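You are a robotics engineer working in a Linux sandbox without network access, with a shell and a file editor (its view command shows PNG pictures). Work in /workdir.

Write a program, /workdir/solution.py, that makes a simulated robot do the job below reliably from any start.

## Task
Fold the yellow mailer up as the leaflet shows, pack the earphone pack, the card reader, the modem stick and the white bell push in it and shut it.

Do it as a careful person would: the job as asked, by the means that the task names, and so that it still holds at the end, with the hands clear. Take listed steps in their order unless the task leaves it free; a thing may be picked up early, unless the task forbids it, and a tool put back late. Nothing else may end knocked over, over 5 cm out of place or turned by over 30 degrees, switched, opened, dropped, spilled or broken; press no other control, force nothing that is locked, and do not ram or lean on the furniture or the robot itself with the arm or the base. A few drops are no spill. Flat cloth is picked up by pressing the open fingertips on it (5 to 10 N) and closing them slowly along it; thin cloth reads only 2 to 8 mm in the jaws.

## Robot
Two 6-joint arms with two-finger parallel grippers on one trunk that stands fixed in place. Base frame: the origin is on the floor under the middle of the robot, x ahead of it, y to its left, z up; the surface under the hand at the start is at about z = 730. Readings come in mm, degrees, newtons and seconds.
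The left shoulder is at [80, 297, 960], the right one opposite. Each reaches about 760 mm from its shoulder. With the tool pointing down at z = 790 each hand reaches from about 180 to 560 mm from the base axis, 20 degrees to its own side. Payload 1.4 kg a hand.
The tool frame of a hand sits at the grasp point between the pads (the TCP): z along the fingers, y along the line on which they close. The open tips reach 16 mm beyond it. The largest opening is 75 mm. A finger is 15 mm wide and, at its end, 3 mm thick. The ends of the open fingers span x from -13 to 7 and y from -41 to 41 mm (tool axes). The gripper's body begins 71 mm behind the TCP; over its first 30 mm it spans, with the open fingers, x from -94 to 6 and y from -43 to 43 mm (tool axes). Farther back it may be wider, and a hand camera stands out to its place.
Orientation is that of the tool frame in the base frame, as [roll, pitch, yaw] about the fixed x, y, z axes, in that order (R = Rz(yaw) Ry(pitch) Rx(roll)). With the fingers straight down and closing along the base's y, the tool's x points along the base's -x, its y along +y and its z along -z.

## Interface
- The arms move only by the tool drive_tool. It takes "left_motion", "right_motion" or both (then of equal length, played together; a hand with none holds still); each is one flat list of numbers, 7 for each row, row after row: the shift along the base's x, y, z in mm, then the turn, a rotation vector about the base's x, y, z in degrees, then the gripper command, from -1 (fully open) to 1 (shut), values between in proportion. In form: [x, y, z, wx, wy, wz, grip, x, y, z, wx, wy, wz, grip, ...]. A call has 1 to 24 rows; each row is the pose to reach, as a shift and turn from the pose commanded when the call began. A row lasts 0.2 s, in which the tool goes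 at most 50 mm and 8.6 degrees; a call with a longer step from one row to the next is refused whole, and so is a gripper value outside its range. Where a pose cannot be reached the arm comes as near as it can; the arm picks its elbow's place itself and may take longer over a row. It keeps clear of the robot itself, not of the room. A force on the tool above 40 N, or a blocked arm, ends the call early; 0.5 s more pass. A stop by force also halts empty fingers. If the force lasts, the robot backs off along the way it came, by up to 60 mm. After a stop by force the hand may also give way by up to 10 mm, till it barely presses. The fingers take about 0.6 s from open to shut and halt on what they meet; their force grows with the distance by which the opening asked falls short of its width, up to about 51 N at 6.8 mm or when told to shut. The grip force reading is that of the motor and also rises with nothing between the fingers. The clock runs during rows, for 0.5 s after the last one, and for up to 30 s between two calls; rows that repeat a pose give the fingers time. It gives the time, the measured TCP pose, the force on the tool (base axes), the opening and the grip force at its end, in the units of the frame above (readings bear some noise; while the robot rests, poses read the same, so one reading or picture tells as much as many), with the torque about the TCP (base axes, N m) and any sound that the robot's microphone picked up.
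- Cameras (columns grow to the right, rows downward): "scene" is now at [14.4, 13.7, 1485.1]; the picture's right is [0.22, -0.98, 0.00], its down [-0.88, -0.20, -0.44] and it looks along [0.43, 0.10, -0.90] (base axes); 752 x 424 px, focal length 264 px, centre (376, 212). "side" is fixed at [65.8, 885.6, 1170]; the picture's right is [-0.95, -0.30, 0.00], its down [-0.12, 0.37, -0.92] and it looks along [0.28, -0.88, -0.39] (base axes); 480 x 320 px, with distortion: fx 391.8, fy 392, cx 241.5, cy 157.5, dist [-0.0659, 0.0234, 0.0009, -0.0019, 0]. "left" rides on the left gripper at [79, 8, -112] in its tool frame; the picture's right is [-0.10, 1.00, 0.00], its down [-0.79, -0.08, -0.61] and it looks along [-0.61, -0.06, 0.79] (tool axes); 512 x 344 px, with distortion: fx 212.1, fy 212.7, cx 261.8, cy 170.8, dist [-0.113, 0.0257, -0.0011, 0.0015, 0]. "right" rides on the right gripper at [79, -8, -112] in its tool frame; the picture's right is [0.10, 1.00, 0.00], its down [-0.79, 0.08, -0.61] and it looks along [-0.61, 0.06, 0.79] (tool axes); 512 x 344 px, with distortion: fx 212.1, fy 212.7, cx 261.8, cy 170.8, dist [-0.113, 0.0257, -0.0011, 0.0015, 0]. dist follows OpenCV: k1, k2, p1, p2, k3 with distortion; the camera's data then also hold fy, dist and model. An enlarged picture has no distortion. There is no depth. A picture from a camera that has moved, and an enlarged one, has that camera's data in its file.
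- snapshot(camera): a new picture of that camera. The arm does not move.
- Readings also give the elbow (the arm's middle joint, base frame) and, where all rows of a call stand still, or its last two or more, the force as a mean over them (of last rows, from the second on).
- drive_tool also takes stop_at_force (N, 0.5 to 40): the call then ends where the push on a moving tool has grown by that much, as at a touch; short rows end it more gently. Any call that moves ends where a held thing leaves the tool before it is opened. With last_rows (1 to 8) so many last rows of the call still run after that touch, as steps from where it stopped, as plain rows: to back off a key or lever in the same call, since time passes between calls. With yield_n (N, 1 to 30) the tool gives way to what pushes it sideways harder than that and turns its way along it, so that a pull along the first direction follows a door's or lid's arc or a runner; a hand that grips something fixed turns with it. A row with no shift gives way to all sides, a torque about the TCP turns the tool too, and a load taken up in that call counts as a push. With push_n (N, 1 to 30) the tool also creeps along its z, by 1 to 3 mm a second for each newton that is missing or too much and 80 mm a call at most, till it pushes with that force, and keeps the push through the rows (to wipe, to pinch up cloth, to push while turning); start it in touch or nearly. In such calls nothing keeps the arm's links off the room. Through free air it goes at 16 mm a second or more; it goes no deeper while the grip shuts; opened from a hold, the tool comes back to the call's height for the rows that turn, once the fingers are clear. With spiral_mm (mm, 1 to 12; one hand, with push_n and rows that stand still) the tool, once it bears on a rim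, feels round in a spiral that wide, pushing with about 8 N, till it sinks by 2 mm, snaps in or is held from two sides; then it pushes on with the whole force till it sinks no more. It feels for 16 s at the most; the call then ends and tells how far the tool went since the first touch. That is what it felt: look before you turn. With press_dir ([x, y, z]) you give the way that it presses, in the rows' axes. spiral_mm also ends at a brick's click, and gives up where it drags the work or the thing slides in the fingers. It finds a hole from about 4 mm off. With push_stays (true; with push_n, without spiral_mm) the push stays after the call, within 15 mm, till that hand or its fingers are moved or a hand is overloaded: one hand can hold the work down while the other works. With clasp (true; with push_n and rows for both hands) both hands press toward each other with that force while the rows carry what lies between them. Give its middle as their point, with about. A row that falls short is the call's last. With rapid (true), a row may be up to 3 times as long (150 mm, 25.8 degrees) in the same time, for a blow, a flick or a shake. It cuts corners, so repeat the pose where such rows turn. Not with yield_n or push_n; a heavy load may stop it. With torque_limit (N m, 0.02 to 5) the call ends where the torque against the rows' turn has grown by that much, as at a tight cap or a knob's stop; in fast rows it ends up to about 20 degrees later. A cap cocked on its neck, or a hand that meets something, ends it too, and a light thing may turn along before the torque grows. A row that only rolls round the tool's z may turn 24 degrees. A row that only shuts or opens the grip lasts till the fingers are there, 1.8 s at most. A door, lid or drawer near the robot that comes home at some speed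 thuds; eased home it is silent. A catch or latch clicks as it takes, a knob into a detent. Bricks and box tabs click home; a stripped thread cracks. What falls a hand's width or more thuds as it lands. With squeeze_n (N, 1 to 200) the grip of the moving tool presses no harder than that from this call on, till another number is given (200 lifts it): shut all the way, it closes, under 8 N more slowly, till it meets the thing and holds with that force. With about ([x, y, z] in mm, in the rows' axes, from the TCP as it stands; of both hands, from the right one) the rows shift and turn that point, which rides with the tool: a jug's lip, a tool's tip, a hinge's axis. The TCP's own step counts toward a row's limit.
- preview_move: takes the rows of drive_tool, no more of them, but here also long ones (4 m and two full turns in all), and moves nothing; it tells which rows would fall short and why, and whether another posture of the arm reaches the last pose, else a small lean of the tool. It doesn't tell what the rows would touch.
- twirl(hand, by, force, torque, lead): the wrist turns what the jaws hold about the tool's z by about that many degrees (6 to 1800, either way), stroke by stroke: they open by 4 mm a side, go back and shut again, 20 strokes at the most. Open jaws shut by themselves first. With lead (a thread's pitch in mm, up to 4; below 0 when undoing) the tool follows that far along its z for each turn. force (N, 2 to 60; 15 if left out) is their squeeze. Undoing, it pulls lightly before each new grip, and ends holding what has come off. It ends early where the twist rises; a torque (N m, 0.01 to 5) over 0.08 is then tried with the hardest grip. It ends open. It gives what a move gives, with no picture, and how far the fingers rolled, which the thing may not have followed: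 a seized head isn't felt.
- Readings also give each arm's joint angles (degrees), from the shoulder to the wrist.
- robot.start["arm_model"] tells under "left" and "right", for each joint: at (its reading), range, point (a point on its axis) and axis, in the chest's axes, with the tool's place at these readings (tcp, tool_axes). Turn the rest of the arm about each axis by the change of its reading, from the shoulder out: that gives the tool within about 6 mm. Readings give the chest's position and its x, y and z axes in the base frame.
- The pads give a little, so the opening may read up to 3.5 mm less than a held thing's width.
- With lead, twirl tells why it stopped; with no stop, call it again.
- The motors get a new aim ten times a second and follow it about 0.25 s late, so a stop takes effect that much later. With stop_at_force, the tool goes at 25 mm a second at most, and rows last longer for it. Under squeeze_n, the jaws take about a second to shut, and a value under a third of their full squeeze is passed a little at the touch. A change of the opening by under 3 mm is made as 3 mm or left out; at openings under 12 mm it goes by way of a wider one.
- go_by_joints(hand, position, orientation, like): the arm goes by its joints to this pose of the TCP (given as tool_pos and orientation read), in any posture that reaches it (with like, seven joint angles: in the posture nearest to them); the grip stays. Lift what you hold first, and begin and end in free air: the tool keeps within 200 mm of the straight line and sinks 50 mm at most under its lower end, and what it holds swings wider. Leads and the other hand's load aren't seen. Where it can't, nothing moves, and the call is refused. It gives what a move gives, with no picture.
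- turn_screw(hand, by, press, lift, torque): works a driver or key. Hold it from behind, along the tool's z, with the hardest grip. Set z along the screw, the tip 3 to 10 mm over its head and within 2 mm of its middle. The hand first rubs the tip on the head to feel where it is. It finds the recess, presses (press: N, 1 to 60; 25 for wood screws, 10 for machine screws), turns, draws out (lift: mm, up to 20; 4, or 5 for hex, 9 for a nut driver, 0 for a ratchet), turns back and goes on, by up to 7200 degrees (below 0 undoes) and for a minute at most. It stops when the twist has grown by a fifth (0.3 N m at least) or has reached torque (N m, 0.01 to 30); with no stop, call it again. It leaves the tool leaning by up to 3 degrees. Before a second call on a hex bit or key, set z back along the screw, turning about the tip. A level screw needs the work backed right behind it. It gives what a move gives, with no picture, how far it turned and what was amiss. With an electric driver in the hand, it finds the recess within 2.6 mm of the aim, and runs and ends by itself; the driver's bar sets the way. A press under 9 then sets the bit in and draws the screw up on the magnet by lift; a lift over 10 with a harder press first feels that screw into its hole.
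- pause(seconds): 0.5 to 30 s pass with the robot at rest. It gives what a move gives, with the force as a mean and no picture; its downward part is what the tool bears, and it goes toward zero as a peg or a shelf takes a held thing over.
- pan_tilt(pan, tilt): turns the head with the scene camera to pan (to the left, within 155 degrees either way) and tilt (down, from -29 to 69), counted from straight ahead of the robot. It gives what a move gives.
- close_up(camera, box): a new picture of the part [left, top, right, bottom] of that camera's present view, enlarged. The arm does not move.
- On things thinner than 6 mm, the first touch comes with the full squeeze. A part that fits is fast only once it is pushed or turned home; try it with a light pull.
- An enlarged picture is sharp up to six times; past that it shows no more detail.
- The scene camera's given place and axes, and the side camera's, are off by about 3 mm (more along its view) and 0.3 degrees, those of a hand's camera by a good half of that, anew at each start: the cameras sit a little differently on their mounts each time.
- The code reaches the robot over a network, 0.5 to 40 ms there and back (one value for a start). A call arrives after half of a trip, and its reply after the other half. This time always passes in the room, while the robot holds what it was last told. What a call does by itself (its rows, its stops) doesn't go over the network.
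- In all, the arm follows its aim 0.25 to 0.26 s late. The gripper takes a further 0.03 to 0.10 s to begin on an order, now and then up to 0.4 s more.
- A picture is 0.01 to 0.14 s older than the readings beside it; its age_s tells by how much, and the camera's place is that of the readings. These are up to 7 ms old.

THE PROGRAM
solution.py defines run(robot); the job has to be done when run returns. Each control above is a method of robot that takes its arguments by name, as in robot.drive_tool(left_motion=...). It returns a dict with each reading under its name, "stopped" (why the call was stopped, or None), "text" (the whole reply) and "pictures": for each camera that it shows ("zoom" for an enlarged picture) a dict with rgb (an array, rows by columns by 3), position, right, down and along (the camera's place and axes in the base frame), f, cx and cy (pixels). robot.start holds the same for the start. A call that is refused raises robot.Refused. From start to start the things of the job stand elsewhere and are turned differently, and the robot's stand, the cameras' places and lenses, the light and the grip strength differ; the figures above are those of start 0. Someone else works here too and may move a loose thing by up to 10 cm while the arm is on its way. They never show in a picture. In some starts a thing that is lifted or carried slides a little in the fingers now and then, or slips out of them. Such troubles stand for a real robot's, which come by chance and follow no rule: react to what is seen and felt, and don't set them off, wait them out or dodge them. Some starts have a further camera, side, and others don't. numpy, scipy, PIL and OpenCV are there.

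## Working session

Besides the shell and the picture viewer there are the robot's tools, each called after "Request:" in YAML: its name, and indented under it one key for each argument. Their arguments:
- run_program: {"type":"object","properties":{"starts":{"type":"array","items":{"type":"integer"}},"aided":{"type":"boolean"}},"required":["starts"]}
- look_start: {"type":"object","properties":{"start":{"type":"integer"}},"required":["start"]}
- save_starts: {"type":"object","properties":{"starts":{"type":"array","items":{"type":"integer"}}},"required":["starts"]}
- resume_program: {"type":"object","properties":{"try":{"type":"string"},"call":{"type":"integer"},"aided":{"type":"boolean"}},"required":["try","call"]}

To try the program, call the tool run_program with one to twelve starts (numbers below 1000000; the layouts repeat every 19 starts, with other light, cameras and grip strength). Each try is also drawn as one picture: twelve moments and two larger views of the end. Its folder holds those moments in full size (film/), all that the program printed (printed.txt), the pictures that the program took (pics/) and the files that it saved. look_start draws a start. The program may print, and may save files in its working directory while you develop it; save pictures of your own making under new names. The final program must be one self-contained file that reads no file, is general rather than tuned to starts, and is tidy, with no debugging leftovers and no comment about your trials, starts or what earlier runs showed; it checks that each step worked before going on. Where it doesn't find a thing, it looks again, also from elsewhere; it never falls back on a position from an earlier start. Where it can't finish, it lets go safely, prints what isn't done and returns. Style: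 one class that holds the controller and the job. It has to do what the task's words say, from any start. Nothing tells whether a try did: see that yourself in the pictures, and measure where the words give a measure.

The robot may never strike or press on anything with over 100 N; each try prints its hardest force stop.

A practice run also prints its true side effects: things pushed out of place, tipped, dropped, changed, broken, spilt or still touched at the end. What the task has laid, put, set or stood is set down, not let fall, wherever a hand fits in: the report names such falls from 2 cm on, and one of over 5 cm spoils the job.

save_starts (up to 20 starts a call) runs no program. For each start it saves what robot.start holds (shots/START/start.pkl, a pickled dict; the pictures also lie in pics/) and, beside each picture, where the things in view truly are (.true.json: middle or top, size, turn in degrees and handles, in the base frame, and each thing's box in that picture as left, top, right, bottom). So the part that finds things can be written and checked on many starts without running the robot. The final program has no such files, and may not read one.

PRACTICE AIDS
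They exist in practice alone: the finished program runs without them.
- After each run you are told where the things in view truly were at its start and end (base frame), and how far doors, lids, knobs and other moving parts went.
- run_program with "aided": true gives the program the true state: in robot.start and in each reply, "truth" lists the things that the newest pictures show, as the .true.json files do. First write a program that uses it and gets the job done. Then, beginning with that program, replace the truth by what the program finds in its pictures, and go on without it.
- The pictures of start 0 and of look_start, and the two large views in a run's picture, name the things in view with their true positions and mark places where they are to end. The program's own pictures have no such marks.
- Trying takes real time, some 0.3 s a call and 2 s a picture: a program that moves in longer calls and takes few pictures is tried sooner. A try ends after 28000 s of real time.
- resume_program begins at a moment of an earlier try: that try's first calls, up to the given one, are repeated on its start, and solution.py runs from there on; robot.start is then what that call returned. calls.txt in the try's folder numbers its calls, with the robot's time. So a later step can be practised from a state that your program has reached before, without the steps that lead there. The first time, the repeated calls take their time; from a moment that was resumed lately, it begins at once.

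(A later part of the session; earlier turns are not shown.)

```bash
cd /workdir && cat src/0_head.py src/1_motion.py
```

```text
"""Fold the yellow mailer, pack the four things in it and shut it.

Lengths are in mm, angles in degrees, forces in N. The mailer's own frame has its origin on the table
under the middle of the base, x toward the lid and y to the left. Moves are written for the left hand
and mirrored for the right one.
"""
from collections import namedtuple

import cv2
import numpy as np
from scipy.spatial.transform import Rotation

LEFT, RIGHT = 'left', 'right'
HANDS = (LEFT, RIGHT)
SIDE = {LEFT: 1, RIGHT: -1}
OTHER = {LEFT: RIGHT, RIGHT: LEFT}
TABLE = 730.0
CARD = 3.0
FULL = 75.0
WORK_POSE = np.array([356.0, 0, 0])
DOWN = np.diag([-1.0, 1.0, -1.0])

JOINT_LOW = np.array([-148, -88, 18, -88, 2, -118.0])
JOINT_HIGH = np.array([173, 118, 175, 88, 178, 118.0])
JOINT_HOME = np.array([0, 0, 90, 90, 90, 0.0])
JOINT_POINTS = np.array([[60, 0, 919.1], [80, 0, 960], [80, 0, 1224], [325, 0, 1284], [364.5, 0, 1210], [325, 0, 1174.7]])
STIFFNESS = np.array([80, 75, 80, 20, 20, 20.0])
STICTION = np.array([0.24, 0.74, 0.57, 0.48, 0.44, 0.48])
ARM_PRIOR = np.array([3] * 6 + [6, 6, 3] + [2.5] * 3 + [0.5, 0.5, 0.7])

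# A fingertip's place: point, the tool's rotation, opening, the tip's shift along the jaws, push.
Aim = namedtuple('Aim', 'point rotation opening shift force')
Panel = namedtuple('Panel', 'parent hinge axis outline')
# A fold: a point on the crease, and the way that the flap points at 0 and at 90 degrees.
Fold = namedtuple('Fold', 'point outward up')
X, Y, Z = np.eye(3)


def rot(vector):
    return cv2.Rodrigues(np.radians(np.array(vector, float)))[0]


def rx(angle):
    return rot([angle, 0, 0])


def ry(angle):
    return rot([0, angle, 0])


def rz(angle):
    return rot([0, 0, angle])


def rotvec(matrix):
    return np.degrees(Rotation.from_matrix(matrix).as_rotvec())


def sin(angle):
    return np.sin(np.radians(angle))


def cos(angle):
    return np.cos(np.radians(angle))


def between(a, b, part):
    """The aim that lies this part of the way from one aim to another."""
    turn = rot(part * rotvec(b.rotation @ a.rotation.T)) @ a.rotation
    return Aim(*[u + part * (v - u) for u, v in zip(a, b)])._replace(rotation=turn)


def chain(hand, joints):
    """The tool's place and rotation, and a point on each joint's axis and that axis."""
    side = SIDE[hand]
    homes = JOINT_POINTS + [0, 300 * side, 0]
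    directions = np.array([[0, 0, -side], [0, 1, 0], [0, 1, 0], [0, 1, 0], [side, 0, 0], [0, 0, side]], float)
    turn, shift, points, axes = np.eye(3), np.zeros(3), [], []
    for home, direction, angle in zip(homes, directions, joints - JOINT_HOME):
        points.append(turn @ home + shift)
        axes.append(turn @ direction)
        step = rot(direction * angle)
        shift = shift + turn @ (home - step @ home)
        turn = turn @ step
    return turn @ [281, 300 * side, 1043.7] + shift, turn @ DOWN, np.array(points), np.array(axes)


def inverse(hand, place, rotation, joints):
    """Joint angles near the given ones that bring the tool to this pose."""
    for _ in range(40):
        at, turn, points, axes = chain(hand, joints)
        miss = np.r_[place - at, 200 * np.radians(rotvec(rotation @ turn.T))]
        if np.abs(miss).max() < 0.05:
            break
        jacobian = np.vstack([np.cross(axes, at - points).T, 200 * axes.T])
        step = np.degrees(np.linalg.solve(jacobian.T @ jacobian + 25 * np.eye(6), jacobian.T @ miss))
        joints = joints + step * min(1, 20 / np.abs(step).max())
    return joints


def arm_errors(hand, joints):
    """How joint offsets, a shifted base, a shifted tool and a tilted base displace and turn the tool."""
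    at, turn, points, axes = chain(hand, joints)
    shift = np.hstack([np.radians(np.cross(axes, at - points).T), np.eye(3), turn,
                       np.radians(np.cross(np.eye(3), at - points[0]).T)])
    return np.vstack([shift, np.hstack([axes.T, np.zeros((3, 6)), np.eye(3)])])


def mailer_panels():
    """The flat blank as a tree of hinged panels."""
    def mirrored(outline):
        return [(x, -y) for x, y in reversed(outline)]

    def both(outline):
        return outline + mirrored(outline)

    panels = {
        'base': Panel(None, (0, 0), (1, 0), both([(-61.5, 98.2), (61.5, 98.2)])),
        'front': Panel('base', (-61.5, 0), (0, 1), both(
            [(-113.5, 2), (-115, 5.6), (-118.6, 9.2), (-124.3, 11), (-124.3, 95.3), (-61.5, 95.3)])),
        'back': Panel('base', (61.5, 0), (0, -1), both([(61.5, 95.3), (124.5, 95.3)])),
        'lid': Panel('back', (124.5, 0), (0, -1), both([(124.5, 87.7), (243.5, 87.7)])),
        'flap': Panel('lid', (243.5, 0), (0, -1), both(
            [(243.5, 82.3), (279, 82.3), (287.5, 80.5), (294.5, 76), (299, 69), (300.8, 60.5)])),
    }
    for hand, side in SIDE.items():
        for name, parent, y, outline in (
                ('front ear', 'front', 95.3,
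                 [(-122.3, 95.3), (-120.3, 127), (-106.5, 152.3), (-69, 152.3), (-64.3, 148), (-64.3, 95.3)]),
                ('back ear', 'back', 95.3,
                 [(64.5, 95.3), (64.5, 148), (69, 152.3), (106.5, 152.3), (120.5, 127), (122.3, 95.3)]),
                ('wing', 'lid', 87.7, [(127, 87.7), (128.7, 96), (132.8, 105), (140, 114), (152, 125), (165, 133.5),
                                       (178, 140.7), (218.8, 140.7), (237.4, 87.7)]),
                ('outer', 'base', 98.2,
                 [(-61.5, 98.2), (-63.2, 104), (-63.2, 161.5), (63.2, 161.5), (63.2, 104), (61.5, 98.2)]),
                ('top', hand + ' outer', 161.5, [(-58.8, 161.5), (-58.6, 168.3), (58.6, 168.3), (58.8, 161.5)]),
                ('inner', hand + ' top', 168.3, [(-58.6, 168.3), (-55.7, 229), (55.7, 229), (58.6, 168.3)])):
            panels[f'{hand} {name}'] = Panel(parent, (0, y * side), (side, 0), outline if side > 0 else mirrored(outline))
    return {name: panel._replace(outline=np.array(panel.outline, float)) for name, panel in panels.items()}


PANELS = mailer_panels()


def panel_frames(pose, angles):
    """For each panel the rotation and shift that take the flat blank's points to the base frame."""
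    frames = {'base': (rz(pose[2]), np.array([pose[0], pose[1], TABLE + CARD / 2]))}
    for name, panel in PANELS.items():
        if panel.parent:
            turn, shift = frames[panel.parent]
            fold, hinge = rot(np.r_[panel.axis, 0] * angles.get(name, 0)), np.r_[panel.hinge, 0]
            frames[name] = turn @ fold, shift + turn @ (hinge - fold @ hinge)
    return frames


def on_flap(fold, angle, radius, gap=0.0):
    """A point on a turned flap's outer face or a gap off it, and the ways along the flap and into the fold."""
    along = cos(angle) * fold.outward + sin(angle) * fold.up
    inward = cos(angle) * fold.up - sin(angle) * fold.outward
    return fold.point + radius * along - (CARD / 2 + gap) * inward, along, inward


def inside(outline, points):
    a, b, x, y = outline, np.roll(outline, -1, 0), points[..., :1], points[..., 1:2]
    with np.errstate(all='ignore'):
        crossing = a[:, 0] + (y - a[:, 1]) * (b[:, 0] - a[:, 0]) / (b[:, 1] - a[:, 1])
        return (((a[:, 1] > y) != (b[:, 1] > y)) & (x < crossing)).sum(-1) % 2 == 1


def rim(outline, step):
    """Points along an outline, each with its outward direction."""
    after = np.roll(outline, -1, 0)
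    sense = np.sign(np.sum(outline[:, 0] * after[:, 1] - outline[:, 1] * after[:, 0]))
    rows = []
    for a, b in zip(outline, after):
        length = np.linalg.norm(b - a)
        count, (x, y) = int(round(length / step)), sense * (b - a) / length
        rows += [np.r_[a + (b - a) * (i + 0.5) / count, y, -x] for i in range(count)]
    return np.array(rows)


def blank_rim(step):
    """The same for the outer edge of the whole flat blank, without the tabs."""
    rows = np.vstack([rim(panel.outline, step) for panel in PANELS.values()])
    for reach in (1.5, 5.5):
        rows = rows[~np.any([inside(p.outline, rows[:, :2] + reach * rows[:, 2:]) for p in PANELS.values()], 0)]
    return rows[~((np.abs(rows[:, 1]) > 228) & (np.abs(np.abs(rows[:, 0]) - 32) < 14))]


def project(picture, points):
    offset = points - picture['position']
    depth = offset @ picture['along']
    depth = np.where(depth > 5, depth, np.nan)
    x, y = offset @ picture['right'] / depth, offset @ picture['down'] / depth
    if picture.get('dist') is not None:
        k1, k2, p1, p2, k3 = picture['dist']
        r = x * x + y * y
        gain = 1 + k1 * r + k2 * r * r + k3 * r ** 3
        x, y = x * gain + 2 * p1 * x * y + p2 * (r + 2 * x * x), y * gain + p1 * (r + 2 * y * y) + 2 * p2 * x * y
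    return np.stack([picture['cx'] + picture['f'] * x, picture['cy'] + picture.get('fy', picture['f']) * y], -1) - 0.5


def displaced(picture, change, about):
    """The picture with its camera shifted by change[:3] and turned by change[3:] about a point."""
    turn = rot(change[3:])
    axes = {key: turn @ picture[key] for key in ('right', 'down', 'along')}
    return {**picture, **axes, 'position': about + change[:3] + turn @ (picture['position'] - about)}


def sample(image, pixels):
    pixels = np.nan_to_num(pixels, nan=-9).astype(np.float32)
    return cv2.remap(image, pixels[..., 0], pixels[..., 1], cv2.INTER_LINEAR,
                     borderMode=cv2.BORDER_CONSTANT, borderValue=(np.nan,) * 4)


class Unfinished(Exception):
    """A step that did not work even when tried again."""


class MailerJob:
    def __init__(self, robot):
        self.robot = robot
        self.now = robot.start
        self.pose = np.zeros(3)
        self.angles = {}
        self.scene = None
        self.scene_error = np.zeros(6)
        self.arm = {hand: np.zeros(len(ARM_PRIOR)) for hand in HANDS}
        self.aims, self.ordered, self.joints, self.slack = {}, {}, {}, {}
        self.adrift = set()
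        for hand in HANDS:
            self.take_reading(hand)

    # ------------------------------------------------------------------ moving the arms

    def call(self, control, **arguments):
        reply = getattr(self.robot, control)(**arguments)
        if 'left_tool_pos' in reply:
            self.now = reply
        return reply

    def read_joints(self, hand):
        return np.delete(self.now[hand + '_joint angles'], 2)

    def read_tool(self, hand):
        turn = Rotation.from_euler('xyz', self.now[hand + '_orientation'], degrees=True).as_matrix()
        return np.array(self.now[hand + '_tool_pos'], float), turn

    def true_tool(self, hand):
        place, turn = self.read_tool(hand)
        error = arm_errors(hand, self.read_joints(hand)) @ self.arm[hand]
        return place + error[:3], rot(error[3:]) @ turn

    def take_reading(self, hand):
        """Go on from where the hand is, as the robot does after a stop."""
        place, turn = self.true_tool(hand)
        opening = self.aims[hand].opening if hand in self.aims else FULL
        self.aims[hand] = Aim(place + turn @ [-1, 0, 16], turn, opening, 0, np.zeros(3))
        self.ordered[hand] = self.read_tool(hand)
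        self.joints[hand] = self.read_joints(hand)
        self.slack[hand] = np.zeros(6)

    def aim(self, hand, point, angles, opening=0, finger=0, force=(0, 0, 0), pose=None, tilt=np.eye(3)):
        """A fingertip's place in the mailer's frame, or in the frame of another pose on the table.

        angles: the yaw, the tilt of the jaws' line and the tilt about that line. At yaw 0 the jaws close
        along y and finger 1 is the outer one; at yaw -90 they close along x and finger 1 is the far one.
        """
        pose = self.pose if pose is None else pose
        mirror = np.diag([1, SIDE[hand], 1])
        frame = rz(pose[2]) @ mirror
        turn = frame @ tilt @ rz(angles[0]) @ rx(-angles[1]) @ ry(-angles[2]) @ DOWN @ mirror
        return Aim(frame @ point + [pose[0], pose[1], TABLE], turn, opening, SIDE[hand] * finger * opening / 2, frame @ force)

    def tip(self, hand, finger=0):
        """Where that fingertip is now, in the same terms."""
        place, turn = self.true_tool(hand)
        point = place + turn @ [-1, SIDE[hand] * finger * self.now[hand + '_opening'] / 2, 16]
        return rz(-self.pose[2]) @ (point - [self.pose[0], self.pose[1], TABLE]) * [1, SIDE[hand], 1]

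    def order(self, hand, aim):
        """The pose to command so that the soft, sticking arm really comes to the aim and pushes as asked."""
        tip = np.array([-1, aim.shift, 16])
        error = arm_errors(hand, self.joints[hand]) @ self.arm[hand]
        joints = inverse(hand, aim.point - aim.rotation @ tip - error[:3], rot(-error[3:]) @ aim.rotation, self.joints[hand])
        at, turn, points, axes = chain(hand, joints)
        joints = joints + np.degrees(np.cross(axes, at + turn @ tip - points) @ aim.force / 1000 / STIFFNESS)
        self.slack[hand] = np.clip(self.slack[hand] + (joints - self.joints[hand]) / 0.2, -1, 1)
        self.joints[hand] = joints = np.clip(joints, JOINT_LOW + 2, JOINT_HIGH - 2)
        return chain(hand, joints + self.slack[hand] * STICTION)[:2]

    def move(self, paths, speed=1.0, wait=0, **options):
        """Take each hand through its aims, the hands in step with each other. False if the robot stopped."""
        paths = {hand: [path] if isinstance(path, Aim) else path for hand, path in paths.items()}
        rows = {hand: [] for hand in paths}
        for index in range(max(len(path) for path in paths.values())):
            legs = {hand: (self.aims[hand], path[min(index, len(path) - 1)]) for hand, path in paths.items()}
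            count = int(np.ceil(max(max(np.linalg.norm(b.point - a.point) / 30, np.linalg.norm(b.force - a.force) / 8,
                                        np.linalg.norm(rotvec(b.rotation @ a.rotation.T)) / 6, 0.01)
                                    for a, b in legs.values()) / speed))
            for hand, (a, b) in legs.items():
                for part in np.linspace(0, 1, count + 1)[1:]:
                    aim = between(a, b, part)
                    rows[hand].append((*self.order(hand, aim), aim.opening))
                self.aims[hand] = b
        return self.drive({hand: path + path[-1:] * wait for hand, path in rows.items()}, **options)

    def drive(self, rows, **options):
        for first in range(0, len(next(iter(rows.values()))), 24):
            motions = {}
            for hand, path in rows.items():
                (place, turn), part = self.ordered[hand], path[first:first + 24]
                motions[hand + '_motion'] = [float(value) for at, to, opening in part
                                             for value in (*(at - place), *rotvec(to @ turn.T), 1 - 2 * opening / FULL)]
                self.ordered[hand] = part[-1][:2]
            reply = self.call('drive_tool', **motions, rapid=True, **options)
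            if reply['stopped'] or any('out of reach' in key for key in reply):
                for hand in HANDS if reply['stopped'] else rows:
                    self.take_reading(hand)
                    self.adrift.add(hand)
                return False
        return True

    def parked(self, hand):
        return self.aim(hand, (300, 400, 170), (0, 0, 10), FULL, pose=np.zeros(3))

    def rest_exactly(self, hand):
        """Park by an absolute move, which also settles what the robot takes as its commanded pose."""
        aim = self.parked(hand)
        place, turn = self.order(hand, aim)
        self.call('go_by_joints', hand=hand, position=place.tolist(),
                  orientation=Rotation.from_matrix(turn).as_euler('xyz', degrees=True).tolist())
        self.aims[hand], self.ordered[hand] = aim, (place, turn)
        self.adrift.discard(hand)
```

```bash
cd /workdir && cat src/2_vision.py src/3_job.py
```

```text
    # ------------------------------------------------------------------ seeing

    @staticmethod
    def with_colours(picture):
        picture = {key: np.array(value) if isinstance(value, list) else value for key, value in picture.items()}
        smooth = cv2.GaussianBlur(picture['rgb'].astype(np.float32), (0, 0), 0.7)
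        yellow = (smooth[..., 0] + smooth[..., 1]) / 2 - smooth[..., 2]
        return {**picture, 'smooth': smooth, 'yellow': yellow, 'chroma': yellow / (smooth.mean(2) + 12), 'value': smooth.max(2)}

    def snapshot(self, camera):
        return self.with_colours(self.call('snapshot', camera=camera)['pictures'][camera])

    def enlarged(self, points):
        """A close picture from the head of the part of the table that holds these points."""
        pixels = project(self.scene, points)
        size = np.array(self.scene['rgb'].shape[1::-1])
        half = size * min(0.5, np.max(np.ptp(pixels, axis=0) / 2 / size))
        middle = np.clip((pixels.min(0) + pixels.max(0)) / 2, half, size - half)
        box = np.r_[middle - half, middle + half].round().astype(int).tolist()
        picture = self.with_colours(self.call('close_up', camera='scene', box=box)['pictures']['zoom'])
        return displaced(picture, self.scene_error, picture['position'])

    @staticmethod
    def from_above(picture, layer, xs, ys, height):
        grid = np.stack([*np.meshgrid(xs, ys, indexing='ij'), np.full((len(xs), len(ys)), TABLE + height)], -1)
        return sample(picture[layer], project(picture, grid))

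    def find_blank(self, picture):
        """The flat blank's rough pose, by matching its shape with what is yellow."""
        cell, half = 5.0, 66
        xs, ys = np.arange(-250, 1000, cell), np.arange(-700, 700, cell)
        chroma, value = (np.nan_to_num(self.from_above(picture, layer, xs, ys, CARD)) for layer in ('chroma', 'value'))
        seen = np.where((chroma > 0.42) & (value > 90), 1, np.where(value > 70, -1, -0.2)).astype(np.float32)
        found = []
        for yaw in range(-90, 91, 3):
            shape = np.zeros((2 * half + 1,) * 2, np.uint8)
            for panel in PANELS.values():
                corners = panel.outline @ rz(yaw)[:2, :2].T / cell + half
                cv2.fillPoly(shape, [(corners[:, ::-1] * 16).astype(np.int32)], 1, shift=4)
            template = 2 * shape.astype(np.float32) - cv2.dilate(shape, np.ones((9, 9), np.uint8))
            _, score, _, (column, row) = cv2.minMaxLoc(cv2.matchTemplate(seen, template, cv2.TM_CCORR))
            found.append((score / shape.sum(), xs[row + half], ys[column + half], yaw))
        score, *pose = max(found)
        return np.array(pose) if score > 0.5 else None

    @staticmethod
    def yellow_edges(picture, pixels, normals, reach):
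        """How far along each normal the yellow ends, and whether it does."""
        steps = np.arange(-reach - 3, reach + 3.01, 0.5)
        lines = pixels[:, None] + steps[None, :, None] * normals[:, None]
        yellow, chroma, value = (sample(picture[layer], lines) for layer in ('yellow', 'chroma', 'value'))
        slope, steps = np.nan_to_num(yellow[:, 5:-7] - yellow[:, 7:-5]), steps[6:-6]
        border = (chroma[:, :-12] > 0.42) & (chroma[:, 12:] < 0.25) & (value[:, 12:] > 0.35 * value[:, :-12])
        score = np.where(border, slope, 0) * np.exp(-0.5 * (steps / (reach + 1)) ** 2)
        best, rows = score.argmax(1), np.arange(len(pixels))
        found = (score[rows, best] > 8) & (best > 0) & (best < len(steps) - 1)
        best = np.clip(best, 1, len(steps) - 2)
        before, peak, after = (slope[rows, best + k] for k in (-1, 0, 1))
        fine = np.clip((before - after) / 2 / np.minimum(before - 2 * peak + after, -1e-6), -1, 1)
        return steps[best] + fine / 2, found

    def fit_flat(self, picture, model, spread, reaches):
        """Fit the flat blank's edge. model(x) gives the camera and the pose; returns x, its information, the points met."""
        edge = blank_rim(5)
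        points, outward = np.c_[edge[:, :2], np.full(len(edge), CARD)], np.c_[edge[:, 2:], np.zeros(len(edge))]

        def pixels(x, shift=0):
            camera, pose = model(x)
            return project(camera, (points + shift) @ rz(pose[2]).T + [pose[0], pose[1], TABLE])

        x, prior = np.zeros(len(spread)), np.diag(np.array(spread, float) ** -2)
        for reach in reaches:
            at = pixels(x)
            normals = (pixels(x, np.cross([0, 0, 1], outward)) - at)[:, ::-1] * [1, -1]
            normals *= (np.sign(np.sum((pixels(x, outward) - at) * normals, 1)) / np.linalg.norm(normals, axis=1))[:, None]
            gaps, found = self.yellow_edges(picture, at, normals, reach)
            jacobian = np.stack([np.sum((pixels(x + 0.05 * e) - at) * normals, 1) / 0.05 for e in np.eye(len(x))], 1)[found]
            gaps, step = gaps[found], np.zeros(len(x))
            for _ in range(6):
                weights = 1 / (1 + ((gaps - jacobian @ step) / (0.2 * reach + 0.2)) ** 2) / (0.25 * reach + 0.5) ** 2
                information = jacobian.T @ (jacobian * weights[:, None]) + prior
                step = np.linalg.solve(information, jacobian.T @ (weights * gaps) - prior @ x)
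            x = x + step
        return x, information, int(np.sum(np.abs(gaps - jacobian @ step) < 1))

    def survey(self):
        """Find the flat blank and make it the mark that the head camera is trued by."""
        for pan, tilt in ((0, 62), (15, 55), (-15, 55)):
            self.call('pan_tilt', pan=pan, tilt=tilt)
            self.scene, self.scene_error = self.snapshot('scene'), np.zeros(6)
            rough = self.find_blank(self.scene)
            if rough is None:
                continue
            edge = blank_rim(20)
            picture = self.enlarged(np.c_[edge[:, :2] + 30 * edge[:, 2:], np.zeros(len(edge))] @ rz(rough[2]).T
                                    + [rough[0], rough[1], TABLE])
            x, _, met = self.fit_flat(picture, lambda x: (displaced(picture, x[3:], picture['position']), rough + x[:3]),
                                      [30, 30, 10, 3, 3, 4, 0.4, 0.4, 0.4], (16, 10, 6, 4, 2, 2))
            if met > 120:
                self.pose, self.scene_error = rough + x[:3], x[3:]
                return
        raise Unfinished('the mailer was not found')

    def calibrate(self):
        """Learn from the hand cameras' views of the flat blank where the hands really are."""
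        views = [((330, 50, 60), (-90, 0, 35)), ((400, 90, 60), (0, 10, 30)), ((440, 70, 90), (-70, 10, 20)),
                 ((350, 60, 70), (-30, -10, 0)), ((300, 230, 70), (-50, 0, 10)), ((380, 200, 70), (-15, 45, 30)),
                 ((470, 220, 80), (-100, -10, 25)), ((290, 210, 90), (-5, 12, 0))]
        seen = {hand: [] for hand in HANDS}
        middle = np.array([0, self.pose[1] / 2, 0])
        for index in range(len(views)):
            self.move({hand: self.aim(hand, *views[(index + 4 * (hand == RIGHT)) % len(views)], FULL, pose=middle)
                       for hand in HANDS}, speed=2, wait=1)
            for hand in HANDS:
                picture, joints, place = self.snapshot(hand), self.read_joints(hand), self.read_tool(hand)[0]
                errors = arm_errors(hand, joints)
                guess = errors @ self.arm[hand]
                x, information, met = self.fit_flat(picture, lambda x: (displaced(picture, guess + x, place), self.pose),
                                                    [15] * 3 + [5] * 3, (30, 20, 12, 8, 5, 3, 2, 2))
                self.note('view', hand, index, guess + x, x, met)
                if met > 50:
                    noise = 0.3 * np.linalg.inv(information) + np.diag([1.0] * 3 + [0.25] * 3) ** 2
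                    seen[hand].append((errors, guess + x, np.linalg.inv(noise)))
                    self.arm[hand] = self.fit_arm(seen[hand])
        for hand in HANDS:
            if len(seen[hand]) < 4:
                raise Unfinished(f'the {hand} hand camera does not show the mailer')

    @staticmethod
    def fit_arm(views):
        weights = np.ones(len(views))
        for _ in range(5):
            normal = sum(k * a.T @ w @ a for k, (a, y, w) in zip(weights, views)) + np.diag(ARM_PRIOR ** -2.0)
            fit = np.linalg.solve(normal, sum(k * a.T @ w @ y for k, (a, y, w) in zip(weights, views)))
            weights = [1 / (1 + (y - a @ fit) @ w @ (y - a @ fit) / 30) for a, y, w in views]
        return fit

    # ------------------------------------------------------------------ holding and sliding

    def raised(self, aim, height):
        return aim._replace(point=aim.point + [0, 0, height], force=np.zeros(3))

    def backed_off(self, aim, distance):
        return aim._replace(point=aim.point - distance * aim.rotation[:, 2], force=np.zeros(3))

    def above(self, aim, distance):
        """Backed off along the fingers, but no nearer to the robot's own body."""
        way = np.maximum(-distance * aim.rotation[:, 2], [0, -np.inf, 0])
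        return aim._replace(point=aim.point + way, force=np.zeros(3))

    def standing_on(self, aim):
        """The aim raised so that the lowest corner of the fingertips, not their middle, comes to its height."""
        return self.raised(aim, 6.5 * abs(aim.rotation[2, 0]) + (aim.opening / 2 + 3) * abs(aim.rotation[2, 1]))

    def press(self, aims, push):
        """Come down gently on the card and press it onto the table."""
        self.move({hand: [self.above(aim, 110), self.above(aim, 30), self.raised(aim, 10)]
                   for hand, aim in aims.items()}, speed=2)
        self.move({hand: self.raised(aim, -2) for hand, aim in aims.items()}, speed=0.2)
        return self.move({hand: aim._replace(force=-push * Z) for hand, aim in aims.items()}, speed=0.6)

    def hold(self, hand, x, y, angles, opening, push=18):
        return self.press({hand: self.standing_on(self.aim(hand, (x, y, CARD), angles, opening))}, push)

    def let_go(self, *hands):
        aims = {hand: self.aims[hand] for hand in hands}
        self.move({hand: [aim._replace(force=aim.force * part) for part in (0.5, 0.2)]
                   + [self.raised(aim, 6), self.above(aim, 30), self.above(aim, 110)] for hand, aim in aims.items()})

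    def park(self, *hands):
        self.move({hand: self.parked(hand) for hand in hands}, speed=2)
        for hand in self.adrift.intersection(hands):
            self.rest_exactly(hand)

    def slide(self, pose, rows=(-92, -35, 0, 35, 92)):
        """Drag the mailer over the table to a pose, under a fingertip of each hand."""
        start, push = self.pose, 6

        def spot(hand, part, ahead):
            x, y, yaw = start + part * (pose - start)
            return rz(yaw) @ [ahead, 124 * SIDE[hand], CARD] + [x, y, 0]

        def aims(part):
            return {hand: self.standing_on(self.aim(hand, spot(hand, part, ahead) * [1, SIDE[hand], 1], (-90, 0, 25),
                                                    pose=np.zeros(3))) for hand in HANDS}

        ahead = min(rows, key=lambda x: max(abs(spot(hand, part, x)[0] - 380) for hand in HANDS for part in (0, 1)))
        length = np.linalg.norm((pose - start) * [1, 1, np.radians(124)])
        stages = [aims(part) for part in np.linspace(0, 1.15 + 4 / length, 5)]
        self.press(stages[0], push)
        paths = {hand: [] for hand in HANDS}
        for before, after in zip(stages, stages[1:]):
            for hand in HANDS:
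                way = after[hand].point - before[hand].point
                force = push * (0.9 * way / max(np.linalg.norm(way), 1) - Z)
                paths[hand] += [before[hand]._replace(force=force), after[hand]._replace(force=force)]
        self.move(paths, speed=0.5)
        self.let_go(*HANDS)
        self.pose = np.array(pose, float)

    # ------------------------------------------------------------------ folding

    def pry(self, hand, fold, radius, yaw, finger, pushes=(11, 13, 15, 11), top=40, follow=0.7, out=10, lean=0):
        """Lift a flap off the table by the grip of a pad on its edge, until its crease keeps it a little raised."""
        def aim(angle, out=0, push=0, lift=0):
            point, _, inward = on_flap(fold, angle, radius)
            axis = np.cross(fold.outward, fold.up)
            normal = rot(axis * angle) @ rz(yaw) @ (finger * Y)
            return self.aim(hand, point + out * normal, (yaw, finger * 4, lean), 65, finger, lift * inward - push * normal,
                            tilt=rot(axis * angle * follow))

        def both(aims):
            return {hand: aims, OTHER[hand]: [holder._replace(force=holder.force - 0.7 * aim.force * [1, 1, 0]) for aim in aims]}

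        def caught():
            return np.linalg.norm(self.tip(hand, finger) - fold.point) > radius - 16

        holder = self.aims[OTHER[hand]]
        self.move({hand: self.raised(aim(0, out), 100)}, speed=2)
        for push in pushes:
            self.move({hand: self.raised(aim(0, out), 12)}, speed=2)
            self.move(both([aim(0, out), aim(0, out, 0, -3), aim(0, 0, 6, -4), aim(0, 0, push, -8)]), speed=0.35, wait=1)
            self.st(hand, 'pushed %d' % push, finger)
            self.move(both([aim(0, 0, push, -2), aim(1, 0, push, 0), aim(5, 0, push, 1), aim(12, 0, push, 1.5)]), speed=0.17)
            self.st(hand, 'lift', finger)
            if caught():
                self.move(both([aim(angle, 0, push, 1.5) for angle in np.linspace(20, top, 3)]), speed=0.22)
                self.st(hand, 'up', finger)
            if caught():
                self.move(both([aim(top - 8, 0, 0.8 * push), aim(top - 18, 0, 0.5 * push), aim(top - 24, 0, 1),
                                aim(top - 26, out + 4)]), speed=0.5)
                self.st(hand, 'off', finger)
                return True
            self.move(both([self.raised(aim(13, out), 20)]))
        return False

    def arc(self, hand, fold, keys, opening=0, finger=0, push=0.0):
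        """Aims that take a fingertip round a crease. keys: (fold angle, radius, hand angles)."""
        path = []
        for (low, near, first), (high, far, last) in zip(keys, keys[1:]):
            for part in np.linspace(0, 1, int(np.ceil(abs(high - low) / 15)) + 1)[bool(path):]:
                angle = low + part * (high - low)
                point, _, inward = on_flap(fold, angle, near + part * (far - near))
                force = push * (angle - keys[0][0]) / (keys[-1][0] - keys[0][0]) * inward
                path.append(between(*[self.aim(hand, point, turn, opening, finger, force) for turn in (first, last)], part))
        return path

    def crease(self, hand, path, back, tag='', seconds=6):
        """Fold a flap right over, keep it there until the crease has set, and let it come back gently."""
        self.move({hand: [self.backed_off(path[0], 110), self.backed_off(path[0], 40)]}, speed=2)
        self.move({hand: path}, speed=0.8)
        self.st(hand, 'over ' + tag)
        self.call('pause', seconds=seconds)
        self.st(hand, 'held')
        self.move({hand: [aim._replace(force=np.zeros(3)) for aim in path[:-back - 2:-1]]}, speed=0.8)
        self.move({hand: self.backed_off(self.aims[hand], 100)}, speed=1.5)
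        self.st(hand, 'left')

    def wall_fold(self, end, y):
        return Fold(np.array([61.5 * end, y, CARD / 2]), end * X, Z)

    def ear_fold(self, end, wall, height):
        point, _, inward = on_flap(self.wall_fold(end, 95.3), wall, height, -CARD / 2)
        return Fold(point, Y, inward)

    def start_walls(self, hand):
        """Swing the base up by its front edge to start the back crease, then set it down with the front wall upright."""
        lean, back = 20, Fold(np.array([61.5, 80, CARD / 2]), -X, Z)

        def hook(angle, tilt, depth, push, out=0):
            point, along, inward = on_flap(back, angle, 185.8 + out)
            aim = self.aim(hand, point, (-90, -tilt, lean), 45, -1, push * (inward / 2 - along))
            return self.backed_off(aim, -depth)._replace(force=aim.force)

        def pinch(base, wall, opening=0, push=0, pose=None):
            hinge = on_flap(back, base, 123, -CARD / 2)[0] - 16 * Y
            return self.aim(hand, on_flap(Fold(hinge, -X, Z), wall, 34, -CARD / 2)[0], (-90, wall - 90, lean), opening,
                            force=(0, 0, -push), pose=pose)

        self.hold(OTHER[hand], 110, 25, (-90, 12, 35), 0, 19)
        self.st(OTHER[hand], 'hold')
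        if not self.pry(hand, back, 185.8, -90, -1):
            raise Unfinished('the front edge did not come up')
        self.move({hand: [hook(12, 16, 16, 0, 15), hook(6, 16, 16, 0, 15), hook(6, 16, 16, 0), hook(7, 16, 16, 3)]}, speed=0.7)
        self.st(hand, 'hook', -1)
        self.move({hand: [hook(angle, 16 - angle / 8, 16 + angle / 7, 3 * min(1, (90 - angle) / 30))
                          for angle in (15, 27, 40, 55, 70, 85)]})
        self.st(hand, 'swung', -1)
        self.move({hand: pinch(85, 85, 20)})
        self.move({hand: pinch(85, 85)}, wait=3)
        self.let_go(OTHER[hand])
        self.park(OTHER[hand])
        self.st(hand, 'alone')
        self.move({hand: [pinch(base, 90, 0, 2) for base in (70, 55, 40, 25, 12, 0)]})
        self.st(hand, 'down')
        start, self.pose = self.pose, WORK_POSE.copy()
        self.move({hand: [pinch(0, 90, pose=start + part * (self.pose - start)) for part in (0.25, 0.5, 0.75, 1)]}, speed=0.8)
        self.st(hand, 'carried')
        self.move({hand: [pinch(0, wall, 0, 4) for wall in (100, 116)]}, wait=5)
        self.st(hand, 'tilted')
        self.move({hand: [pinch(0, wall, 0, 2) for wall in (90, 64)]})
        self.move({hand: pinch(0, 64, 30)}, wait=2)
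        self.move({hand: self.backed_off(self.aims[hand], 70)})
        self.park(hand)
```

```bash
cd /workdir && cat dev/h.py dev/x6.py dev/x7.py dev/x9.py mk.sh o.sh
```

```text
# ======================= dev harness =======================
import pickle,builtins,time,traceback,base64
np.set_printoptions(precision=1,suppress=True,linewidth=200)
RESUME=None
class Dev(MailerJob):
    KEEP=('pose','angles','scene_error','arm','aims','ordered','joints','slack')
    MORE=('off','A','adrift')
    def __init__(s,robot):
        s.out=open('out.txt','w');s.n=0;s.log=[];s.marks={};s.T=robot.start.get('truth');s.t0=time.time()
        super().__init__(robot)
        if RESUME:
            d=pickle.loads(base64.b64decode(RESUME));s.n=d.pop('n');d['aims']={h:Aim(*a) for h,a in d['aims'].items()};s.__dict__.update(d)
            s.scene=s.with_colours({**d['scene'],'rgb':np.zeros((424,752,3),np.uint8)})
    def p(s,*a): builtins.print(s.n,*a,file=s.out,flush=True)
    def note(s,*a): s.log.append(dict(n=s.n,kind='note',a=a))
    def state(s):
        d={k:pickle.loads(pickle.dumps(getattr(s,k))) for k in s.KEEP+getattr(s,'MORE',()) if k!='aims' and hasattr(s,k)}
        d['aims']={h:tuple(a) for h,a in s.aims.items()};d['n']=s.n
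        d['scene']=s.scene and {k:v for k,v in s.scene.items() if np.ndim(v)<2};return d
    def mark(s,name): s.marks[name]=s.state();s.p('==',name,'t=%.0f'%s.now['clock'],s.tru())
    def call(s,control,**a):
        r=super().call(control,**a);s.n+=1
        if r.get('truth'):s.T=r['truth'];s.truth()
        s.log.append(dict(n=s.n,kind=control,camera=a.get('camera'),now={k:v for k,v in s.now.items() if k not in('pictures','text','truth','arm_model')},truth=r.get('truth'),pose=s.pose.copy(),angles=dict(s.angles),scene_error=s.scene_error.copy(),arm=dict(s.arm)))
        bad=[r[k] for k in r if 'out of reach' in k]
        if r.get('stopped') or bad:
            s.p('STOP',r['stopped'],str(bad)[:200])
            if getattr(s,'strict',True):raise Unfinished('stop')
        if r.get('sound'):s.p('SOUND',r['sound'])
        return r
    def truth(s):
        A=s.__dict__.setdefault('A',{});M=None;s.fresh=set()
        for t in s.T or []:
            if t['name']=='yellow mailer':M=t
            elif 'now' in t:k=t['name'][14:].replace('wall top','top').replace(' wall','').replace('lid wing','wing').replace('tuck ','');A[k]=t['now'];s.fresh.add(k)
        return M,A
    def tru(s):
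        M,A=s.truth()
        o=f"M{[int(c) for c in M['centre']]},{M['yaw']+90:.0f},t{M.get('tilt',0):.0f} " if M else ''
        return o+' '.join(''.join(w[0] for w in k.split()[:-1])+k.split()[-1][:2]+'=%.0f'%v for k,v in sorted(A.items()) if abs(v)>.7 and k in s.fresh and not any(w in k for w in getattr(s,'mute',())))
    def st(s,h,tag='',f=0):
        if getattr(s,'peek',0):s.snapshot(h)
        s.p(tag,h[0],s.tip(h,f),'F',(rz(-s.pose[2])@s.now[h+'_contact_force']*[1,SIDE[h],1]).round().astype(int),'o%.0f'%s.now[h+'_opening'],s.tru())
    def cheat(s):
        s.over((60,0,50),330);M,A=s.truth()
        if not hasattr(s,'off'):s.off=s.pose-[*M['centre'][:2],M['yaw']+90]
        if M:s.pose=np.array([*M['centre'][:2],M['yaw']+90])+s.off
        s.angles.update(A);s.fresh=set(A);s.p('look',s.pose,' '.join('%s=%.0f'%kv for kv in sorted(A.items()) if abs(kv[1])>.7))
    def W(s,pt): return rz(s.pose[2])@np.array(pt,float)+[*s.pose[:2],TABLE]
    def over(s,pt=(30,0,50),w=260): return s.enlarged(s.W(pt)+np.array([[0,w,0],[0,-w,0]]))
    def sidecam(s,pt=(0,0,60),w=200):
        if not hasattr(s,'sc'):s.sc=s.snapshot('side')
        c=project(s.sc,s.W(pt));a=w*s.sc['f']/((s.W(pt)-s.sc['position'])@s.sc['along']);h=np.array([a,a*2/3]);c=np.clip(c,h,[480,320]-h)
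        s.call('close_up',camera='side',box=np.r_[c-h,c+h].round().astype(int).tolist())
    def save(s): pickle.dump(dict(log=s.log,marks=s.marks),open('log.pkl','wb'))
def goto(s,pose):
    for k in range(3):
        if np.abs((pose-s.pose)*[1,.3,2]).max()<6:break
        s.slide(np.array(pose,float));s.park(*HANDS);s.cheat()
def run(robot):
    s=Dev(robot)
    try: experiment(s)
    except Unfinished as e: s.p('UNFINISHED',e)
    except Exception: s.p(traceback.format_exc()[-900:])
    s.p('end t=%.0f real=%.0f'%(s.now['clock'],time.time()-s.t0));s.save()
def tipcam(s,h,f,w=22):
    if not hasattr(s,'hc'):s.hc={}
    if h not in s.hc:s.hc[h]=(s.snapshot(h),s.read_tool(h))
    pic,(p,R)=s.hc[h];c=project(pic,p+R@[0,SIDE[h]*f*s.now[h+'_opening']/2,14])
    s.call('close_up',camera=h,box=np.r_[c-[w*1.5,w],c+[w*1.5,w]].round().astype(int).tolist())

def begin(s):
    s.park(*HANDS);[s.rest_exactly(h) for h in HANDS];s.survey();s.calibrate();s.park(*HANDS);s.cheat();s.mark('cal')
def place(s):
    side=1 if s.pose[2]<0 else -1;far=s.pose[0]+297*cos(s.pose[2])+72*abs(sin(s.pose[2]));roomy=far>660
    goto(s,np.array([360 if roomy else 329,20*side,-side*np.clip(abs(s.pose[2]),15 if roomy else 35,35)]));s.mark('slid')
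    return (LEFT,RIGHT) if side>0 else (RIGHT,LEFT)
def steps(s,h,path,n=2,f=0,speed=.8,tag=''):
    for i in range(0,len(path),n):
        ok=s.move({h:path[i:i+n]},speed=speed);s.st(h,tag+str(i+n-1),f)
        if not ok:raise Unfinished('stop')
def preview(s,h,aims):
    keep=(s.joints[h].copy(),s.slack[h].copy());p,R=s.ordered[h];rows=[]
    for a in aims:
        at,to=s.order(h,a);rows+=[float(v) for v in(*(at-p),*rotvec(to@R.T),1-2*a.opening/FULL)]
    s.joints[h],s.slack[h]=keep
    return s.robot.preview_move(**{h+'_motion':rows})['text']
def experiment(s):
    begin(s);L,R=place(s)
    s.start_walls(L);s.cheat();s.mark('started')
    s.hold(R,20,60,(-90,0,35),0,18);s.st(R,'hold')
    s.crease(L,s.arc(L,s.wall_fold(-1,50),[(32,60,(-90,-12,20)),(60,50,(-90,-12,20)),(146,48,(-90,-5,20))],35,-1,6),5,'front')
    s.let_go(R);s.park(*HANDS);s.cheat();s.mark('front')
    s.hold(R,0,195,(-90,0,35),75,20);s.st(R,'hold')
    s.crease(L,s.arc(L,s.wall_fold(1,104),[(24,184,(-90,2,45)),(40,160,(-90,4,45)),(90,150,(-90,4,40)),(146,150,(-90,5,40))],40,1,1.5),5,'back')
    s.park(L);s.cheat();s.mark('back')
def ears(s,L,dbg=False):
    p=s.arc(L,s.ear_fold(-1,s.angles['front'],27),[(-25,48,(-90,0,50)),(20,52,(-90,0,50)),(60,52,(-90,0,45)),(100,46,(-90,0,30)),(148,42,(-90,5,15))],0,0,2)
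    if dbg:
        s.move({L:[s.backed_off(p[0],110),s.backed_off(p[0],40)]},speed=2);steps(s,L,p,2)
        s.call('pause',seconds=6);s.move({L:[a._replace(force=np.zeros(3)) for a in p[:-6:-1]]},speed=.8);s.move({L:s.backed_off(s.aims[L],100)},speed=1.5)
    else: s.crease(L,p,4,'fear')
    s.crease(L,s.arc(L,s.ear_fold(1,s.angles['back'],40),[(-25,45,(-90,-10,60)),(40,45,(-90,-15,55)),(155,42,(-90,-20,10))],0,0,2),4,'bear')
    s.park(L);s.cheat()
def experiment(s):
    L,R=LEFT,RIGHT
    ears(s,L,True);s.let_go(R);s.park(R);s.cheat();s.mark('ears1')
    s.hold(L,0,195,(-90,0,35),75,20);ears(s,R);s.let_go(L);s.park(L);s.cheat();s.mark('ears2')
SIDEF=Fold(np.array([0,98.2,1.5]),Y,Z)
def under(s,L,ang,r,o,a=58):
    k=np.clip((ang-20)/60,0,1)
    return s.aim(L,on_flap(SIDEF,ang,r,3)[0]+(8+12*k)*X,(0,a,28+12*k),o,-1)
def rolling(s,L,beta):
    r=np.interp(beta,[45,120],[51,46]);up=np.array([20,95-r*sin(beta)+1.5*cos(beta),66+r*cos(beta)+1.5*sin(beta)]);lo=np.array([20,100,min(48,up[2])]);d=lo-up
    return s.aim(L,up,(0,np.degrees(np.arctan2(-d[2],d[1])),40),np.linalg.norm(d),-1,(0,-3.5*max(cos(beta),0),-3*sin(beta)))
def grip(s,R,base,wall,o=0,push=0):
    hinge=on_flap(Fold(np.array([61.5,45,1.5]),-X,Z),base,123,-1.5)[0]
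    return s.aim(R,on_flap(Fold(hinge,-X,Z),wall,36,-1.5)[0]+base/2*Z,(-90,wall-90,20+base/7),o,force=(0,0,-push))
def take_front(s,R,w):
    g=grip(s,R,0,w,30);s.move({R:[s.above(g,130),s.backed_off(g,50)]},speed=2);s.move({R:g});s.move({R:grip(s,R,0,w)},wait=4)
def leave_front(s,R):
    s.move({R:grip(s,R,0,88)});s.move({R:grip(s,R,0,88,30)},wait=2);s.move({R:s.backed_off(s.aims[R],100)})
def side(s,L,first):
    R=OTHER[L];take_front(s,R,s.angles['front']);y0=s.tip(R)[1]
    s.move({R:[grip(s,R,0,86),grip(s,R,10,92),grip(s,R,20,100)]},speed=.7);s.st(R,'lifted');s.mute=('ear',)
    s.move({L:[s.raised(under(s,L,8,155,0),80),under(s,L,8,155,0)]},speed=1.5)
    s.move({L:under(s,L,11,117,0)});s.st(L,'under')
    s.move({L:[under(s,L,15,116,0),under(s,L,20,114,0)],R:[grip(s,R,10,92),grip(s,R,2,89)]},speed=.7)
    s.move({R:[grip(s,R,0,89),grip(s,R,0,90,0,10)]},speed=.2);s.st(R,'down')
    s.pose=s.pose+rz(s.pose[2])@[0,SIDE[R]*(s.tip(R)[1]-y0),0];s.p(s.pose,y0);s.move({R:grip(s,R,0,90,0,10)})
    s.move({L:[under(s,L,*k) for k in [(40,112,10),(60,110,35,60),(80,111,60,64),(92,112,70,64)]]},speed=.8)
    for bb in((30,45),(60,75,90)):
        P=[rolling(s,L,b) for b in bb];h=grip(s,R,0,90,0,12);s.move({L:P,R:[h._replace(force=h.force-.8*a.force*[1,1,0]) for a in P]},speed=.5);s.st(L,'b%d'%bb[-1],-1)
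    s.mark('b90')
    if s.tip(L,-1)[1]>65:raise Unfinished('roll')
    finish(s,L,first)
def finish(s,L,first):
    R=OTHER[L]
    if first:
        leave_front(s,R)
        p=s.arc(R,s.wall_fold(1,104),[(56,150,(-90,4,40)),(93,150,(-90,4,40))],40,1,0.5)
        via=s.backed_off(p[0],110)._replace(point=s.aims[R].point+[0,SIDE[R]*110,90])
        s.move({R:[via,s.backed_off(p[0],110)]},speed=2);s.move({R:p},speed=.8);s.st(R,'back',1)
    s.move({L:[rolling(s,L,b) for b in range(105,171,13)]},speed=.4);s.st(L,'b170',1)
    seat=lambda o,f,z=20:s.aim(L,(20,95,z),(0,0,40),o,0,(0,0,-f))
    if first:
        s.move({L:seat(0,5)},wait=6,squeeze_n=14);s.st(L,'clamp')
        s.move({R:[p[-2],s.backed_off(p[-2],110),via]},speed=1.5);s.st(L,'left back');s.mark('clamped')
        take_front(s,R,82);s.move({R:grip(s,R,0,92,0,8)},speed=.4,wait=3);s.st(L,'front')
    s.move({L:seat(0,0)},wait=6,squeeze_n=200);s.st(L,'squeezed0');s.mark('sq0');s.move({L:seat(14,0)},wait=2);s.move({L:seat(14,15,12)},speed=.3,wait=5);s.st(L,'press')
    s.move({L:seat(0,15,12)},wait=6);s.st(L,'squeezed')
    s.move({L:seat(0,0,25)},wait=2);s.move({L:seat(40,0,25)},wait=3);s.st(L,'open')
    s.move({L:s.above(s.aims[L],120)});leave_front(s,R)
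    s.park(*HANDS);s.cheat();s.mark('side%d'%(2-first))
def experiment(s):
    s.peek=1;side(s,LEFT,True)
#!/bin/bash
# mk.sh EXPERIMENT [RUN MARK]
cd /workdir; cat src/*.py dev/h.py dev/$1.py > solution.py
if [ -n "$2" ]; then python3 - $2 $3 <<'P'
import sys,glob,pickle,base64
d=glob.glob('/workdir/runs/'+sys.argv[1]+'*')[0];m=pickle.load(open(d+'/log.pkl','rb'))['marks'][sys.argv[2]]
open('/workdir/solution.py','a').write('RESUME=%r\n'%base64.b64encode(pickle.dumps(m)));print(d.split('/')[-1],m['n'])
P
fi
python3 -c "import solution"
#!/bin/bash
for d in $(ls -d /workdir/runs/* | tail -${1:-1}); do echo "# $(basename $d)"; cat $d/out.txt; done
```

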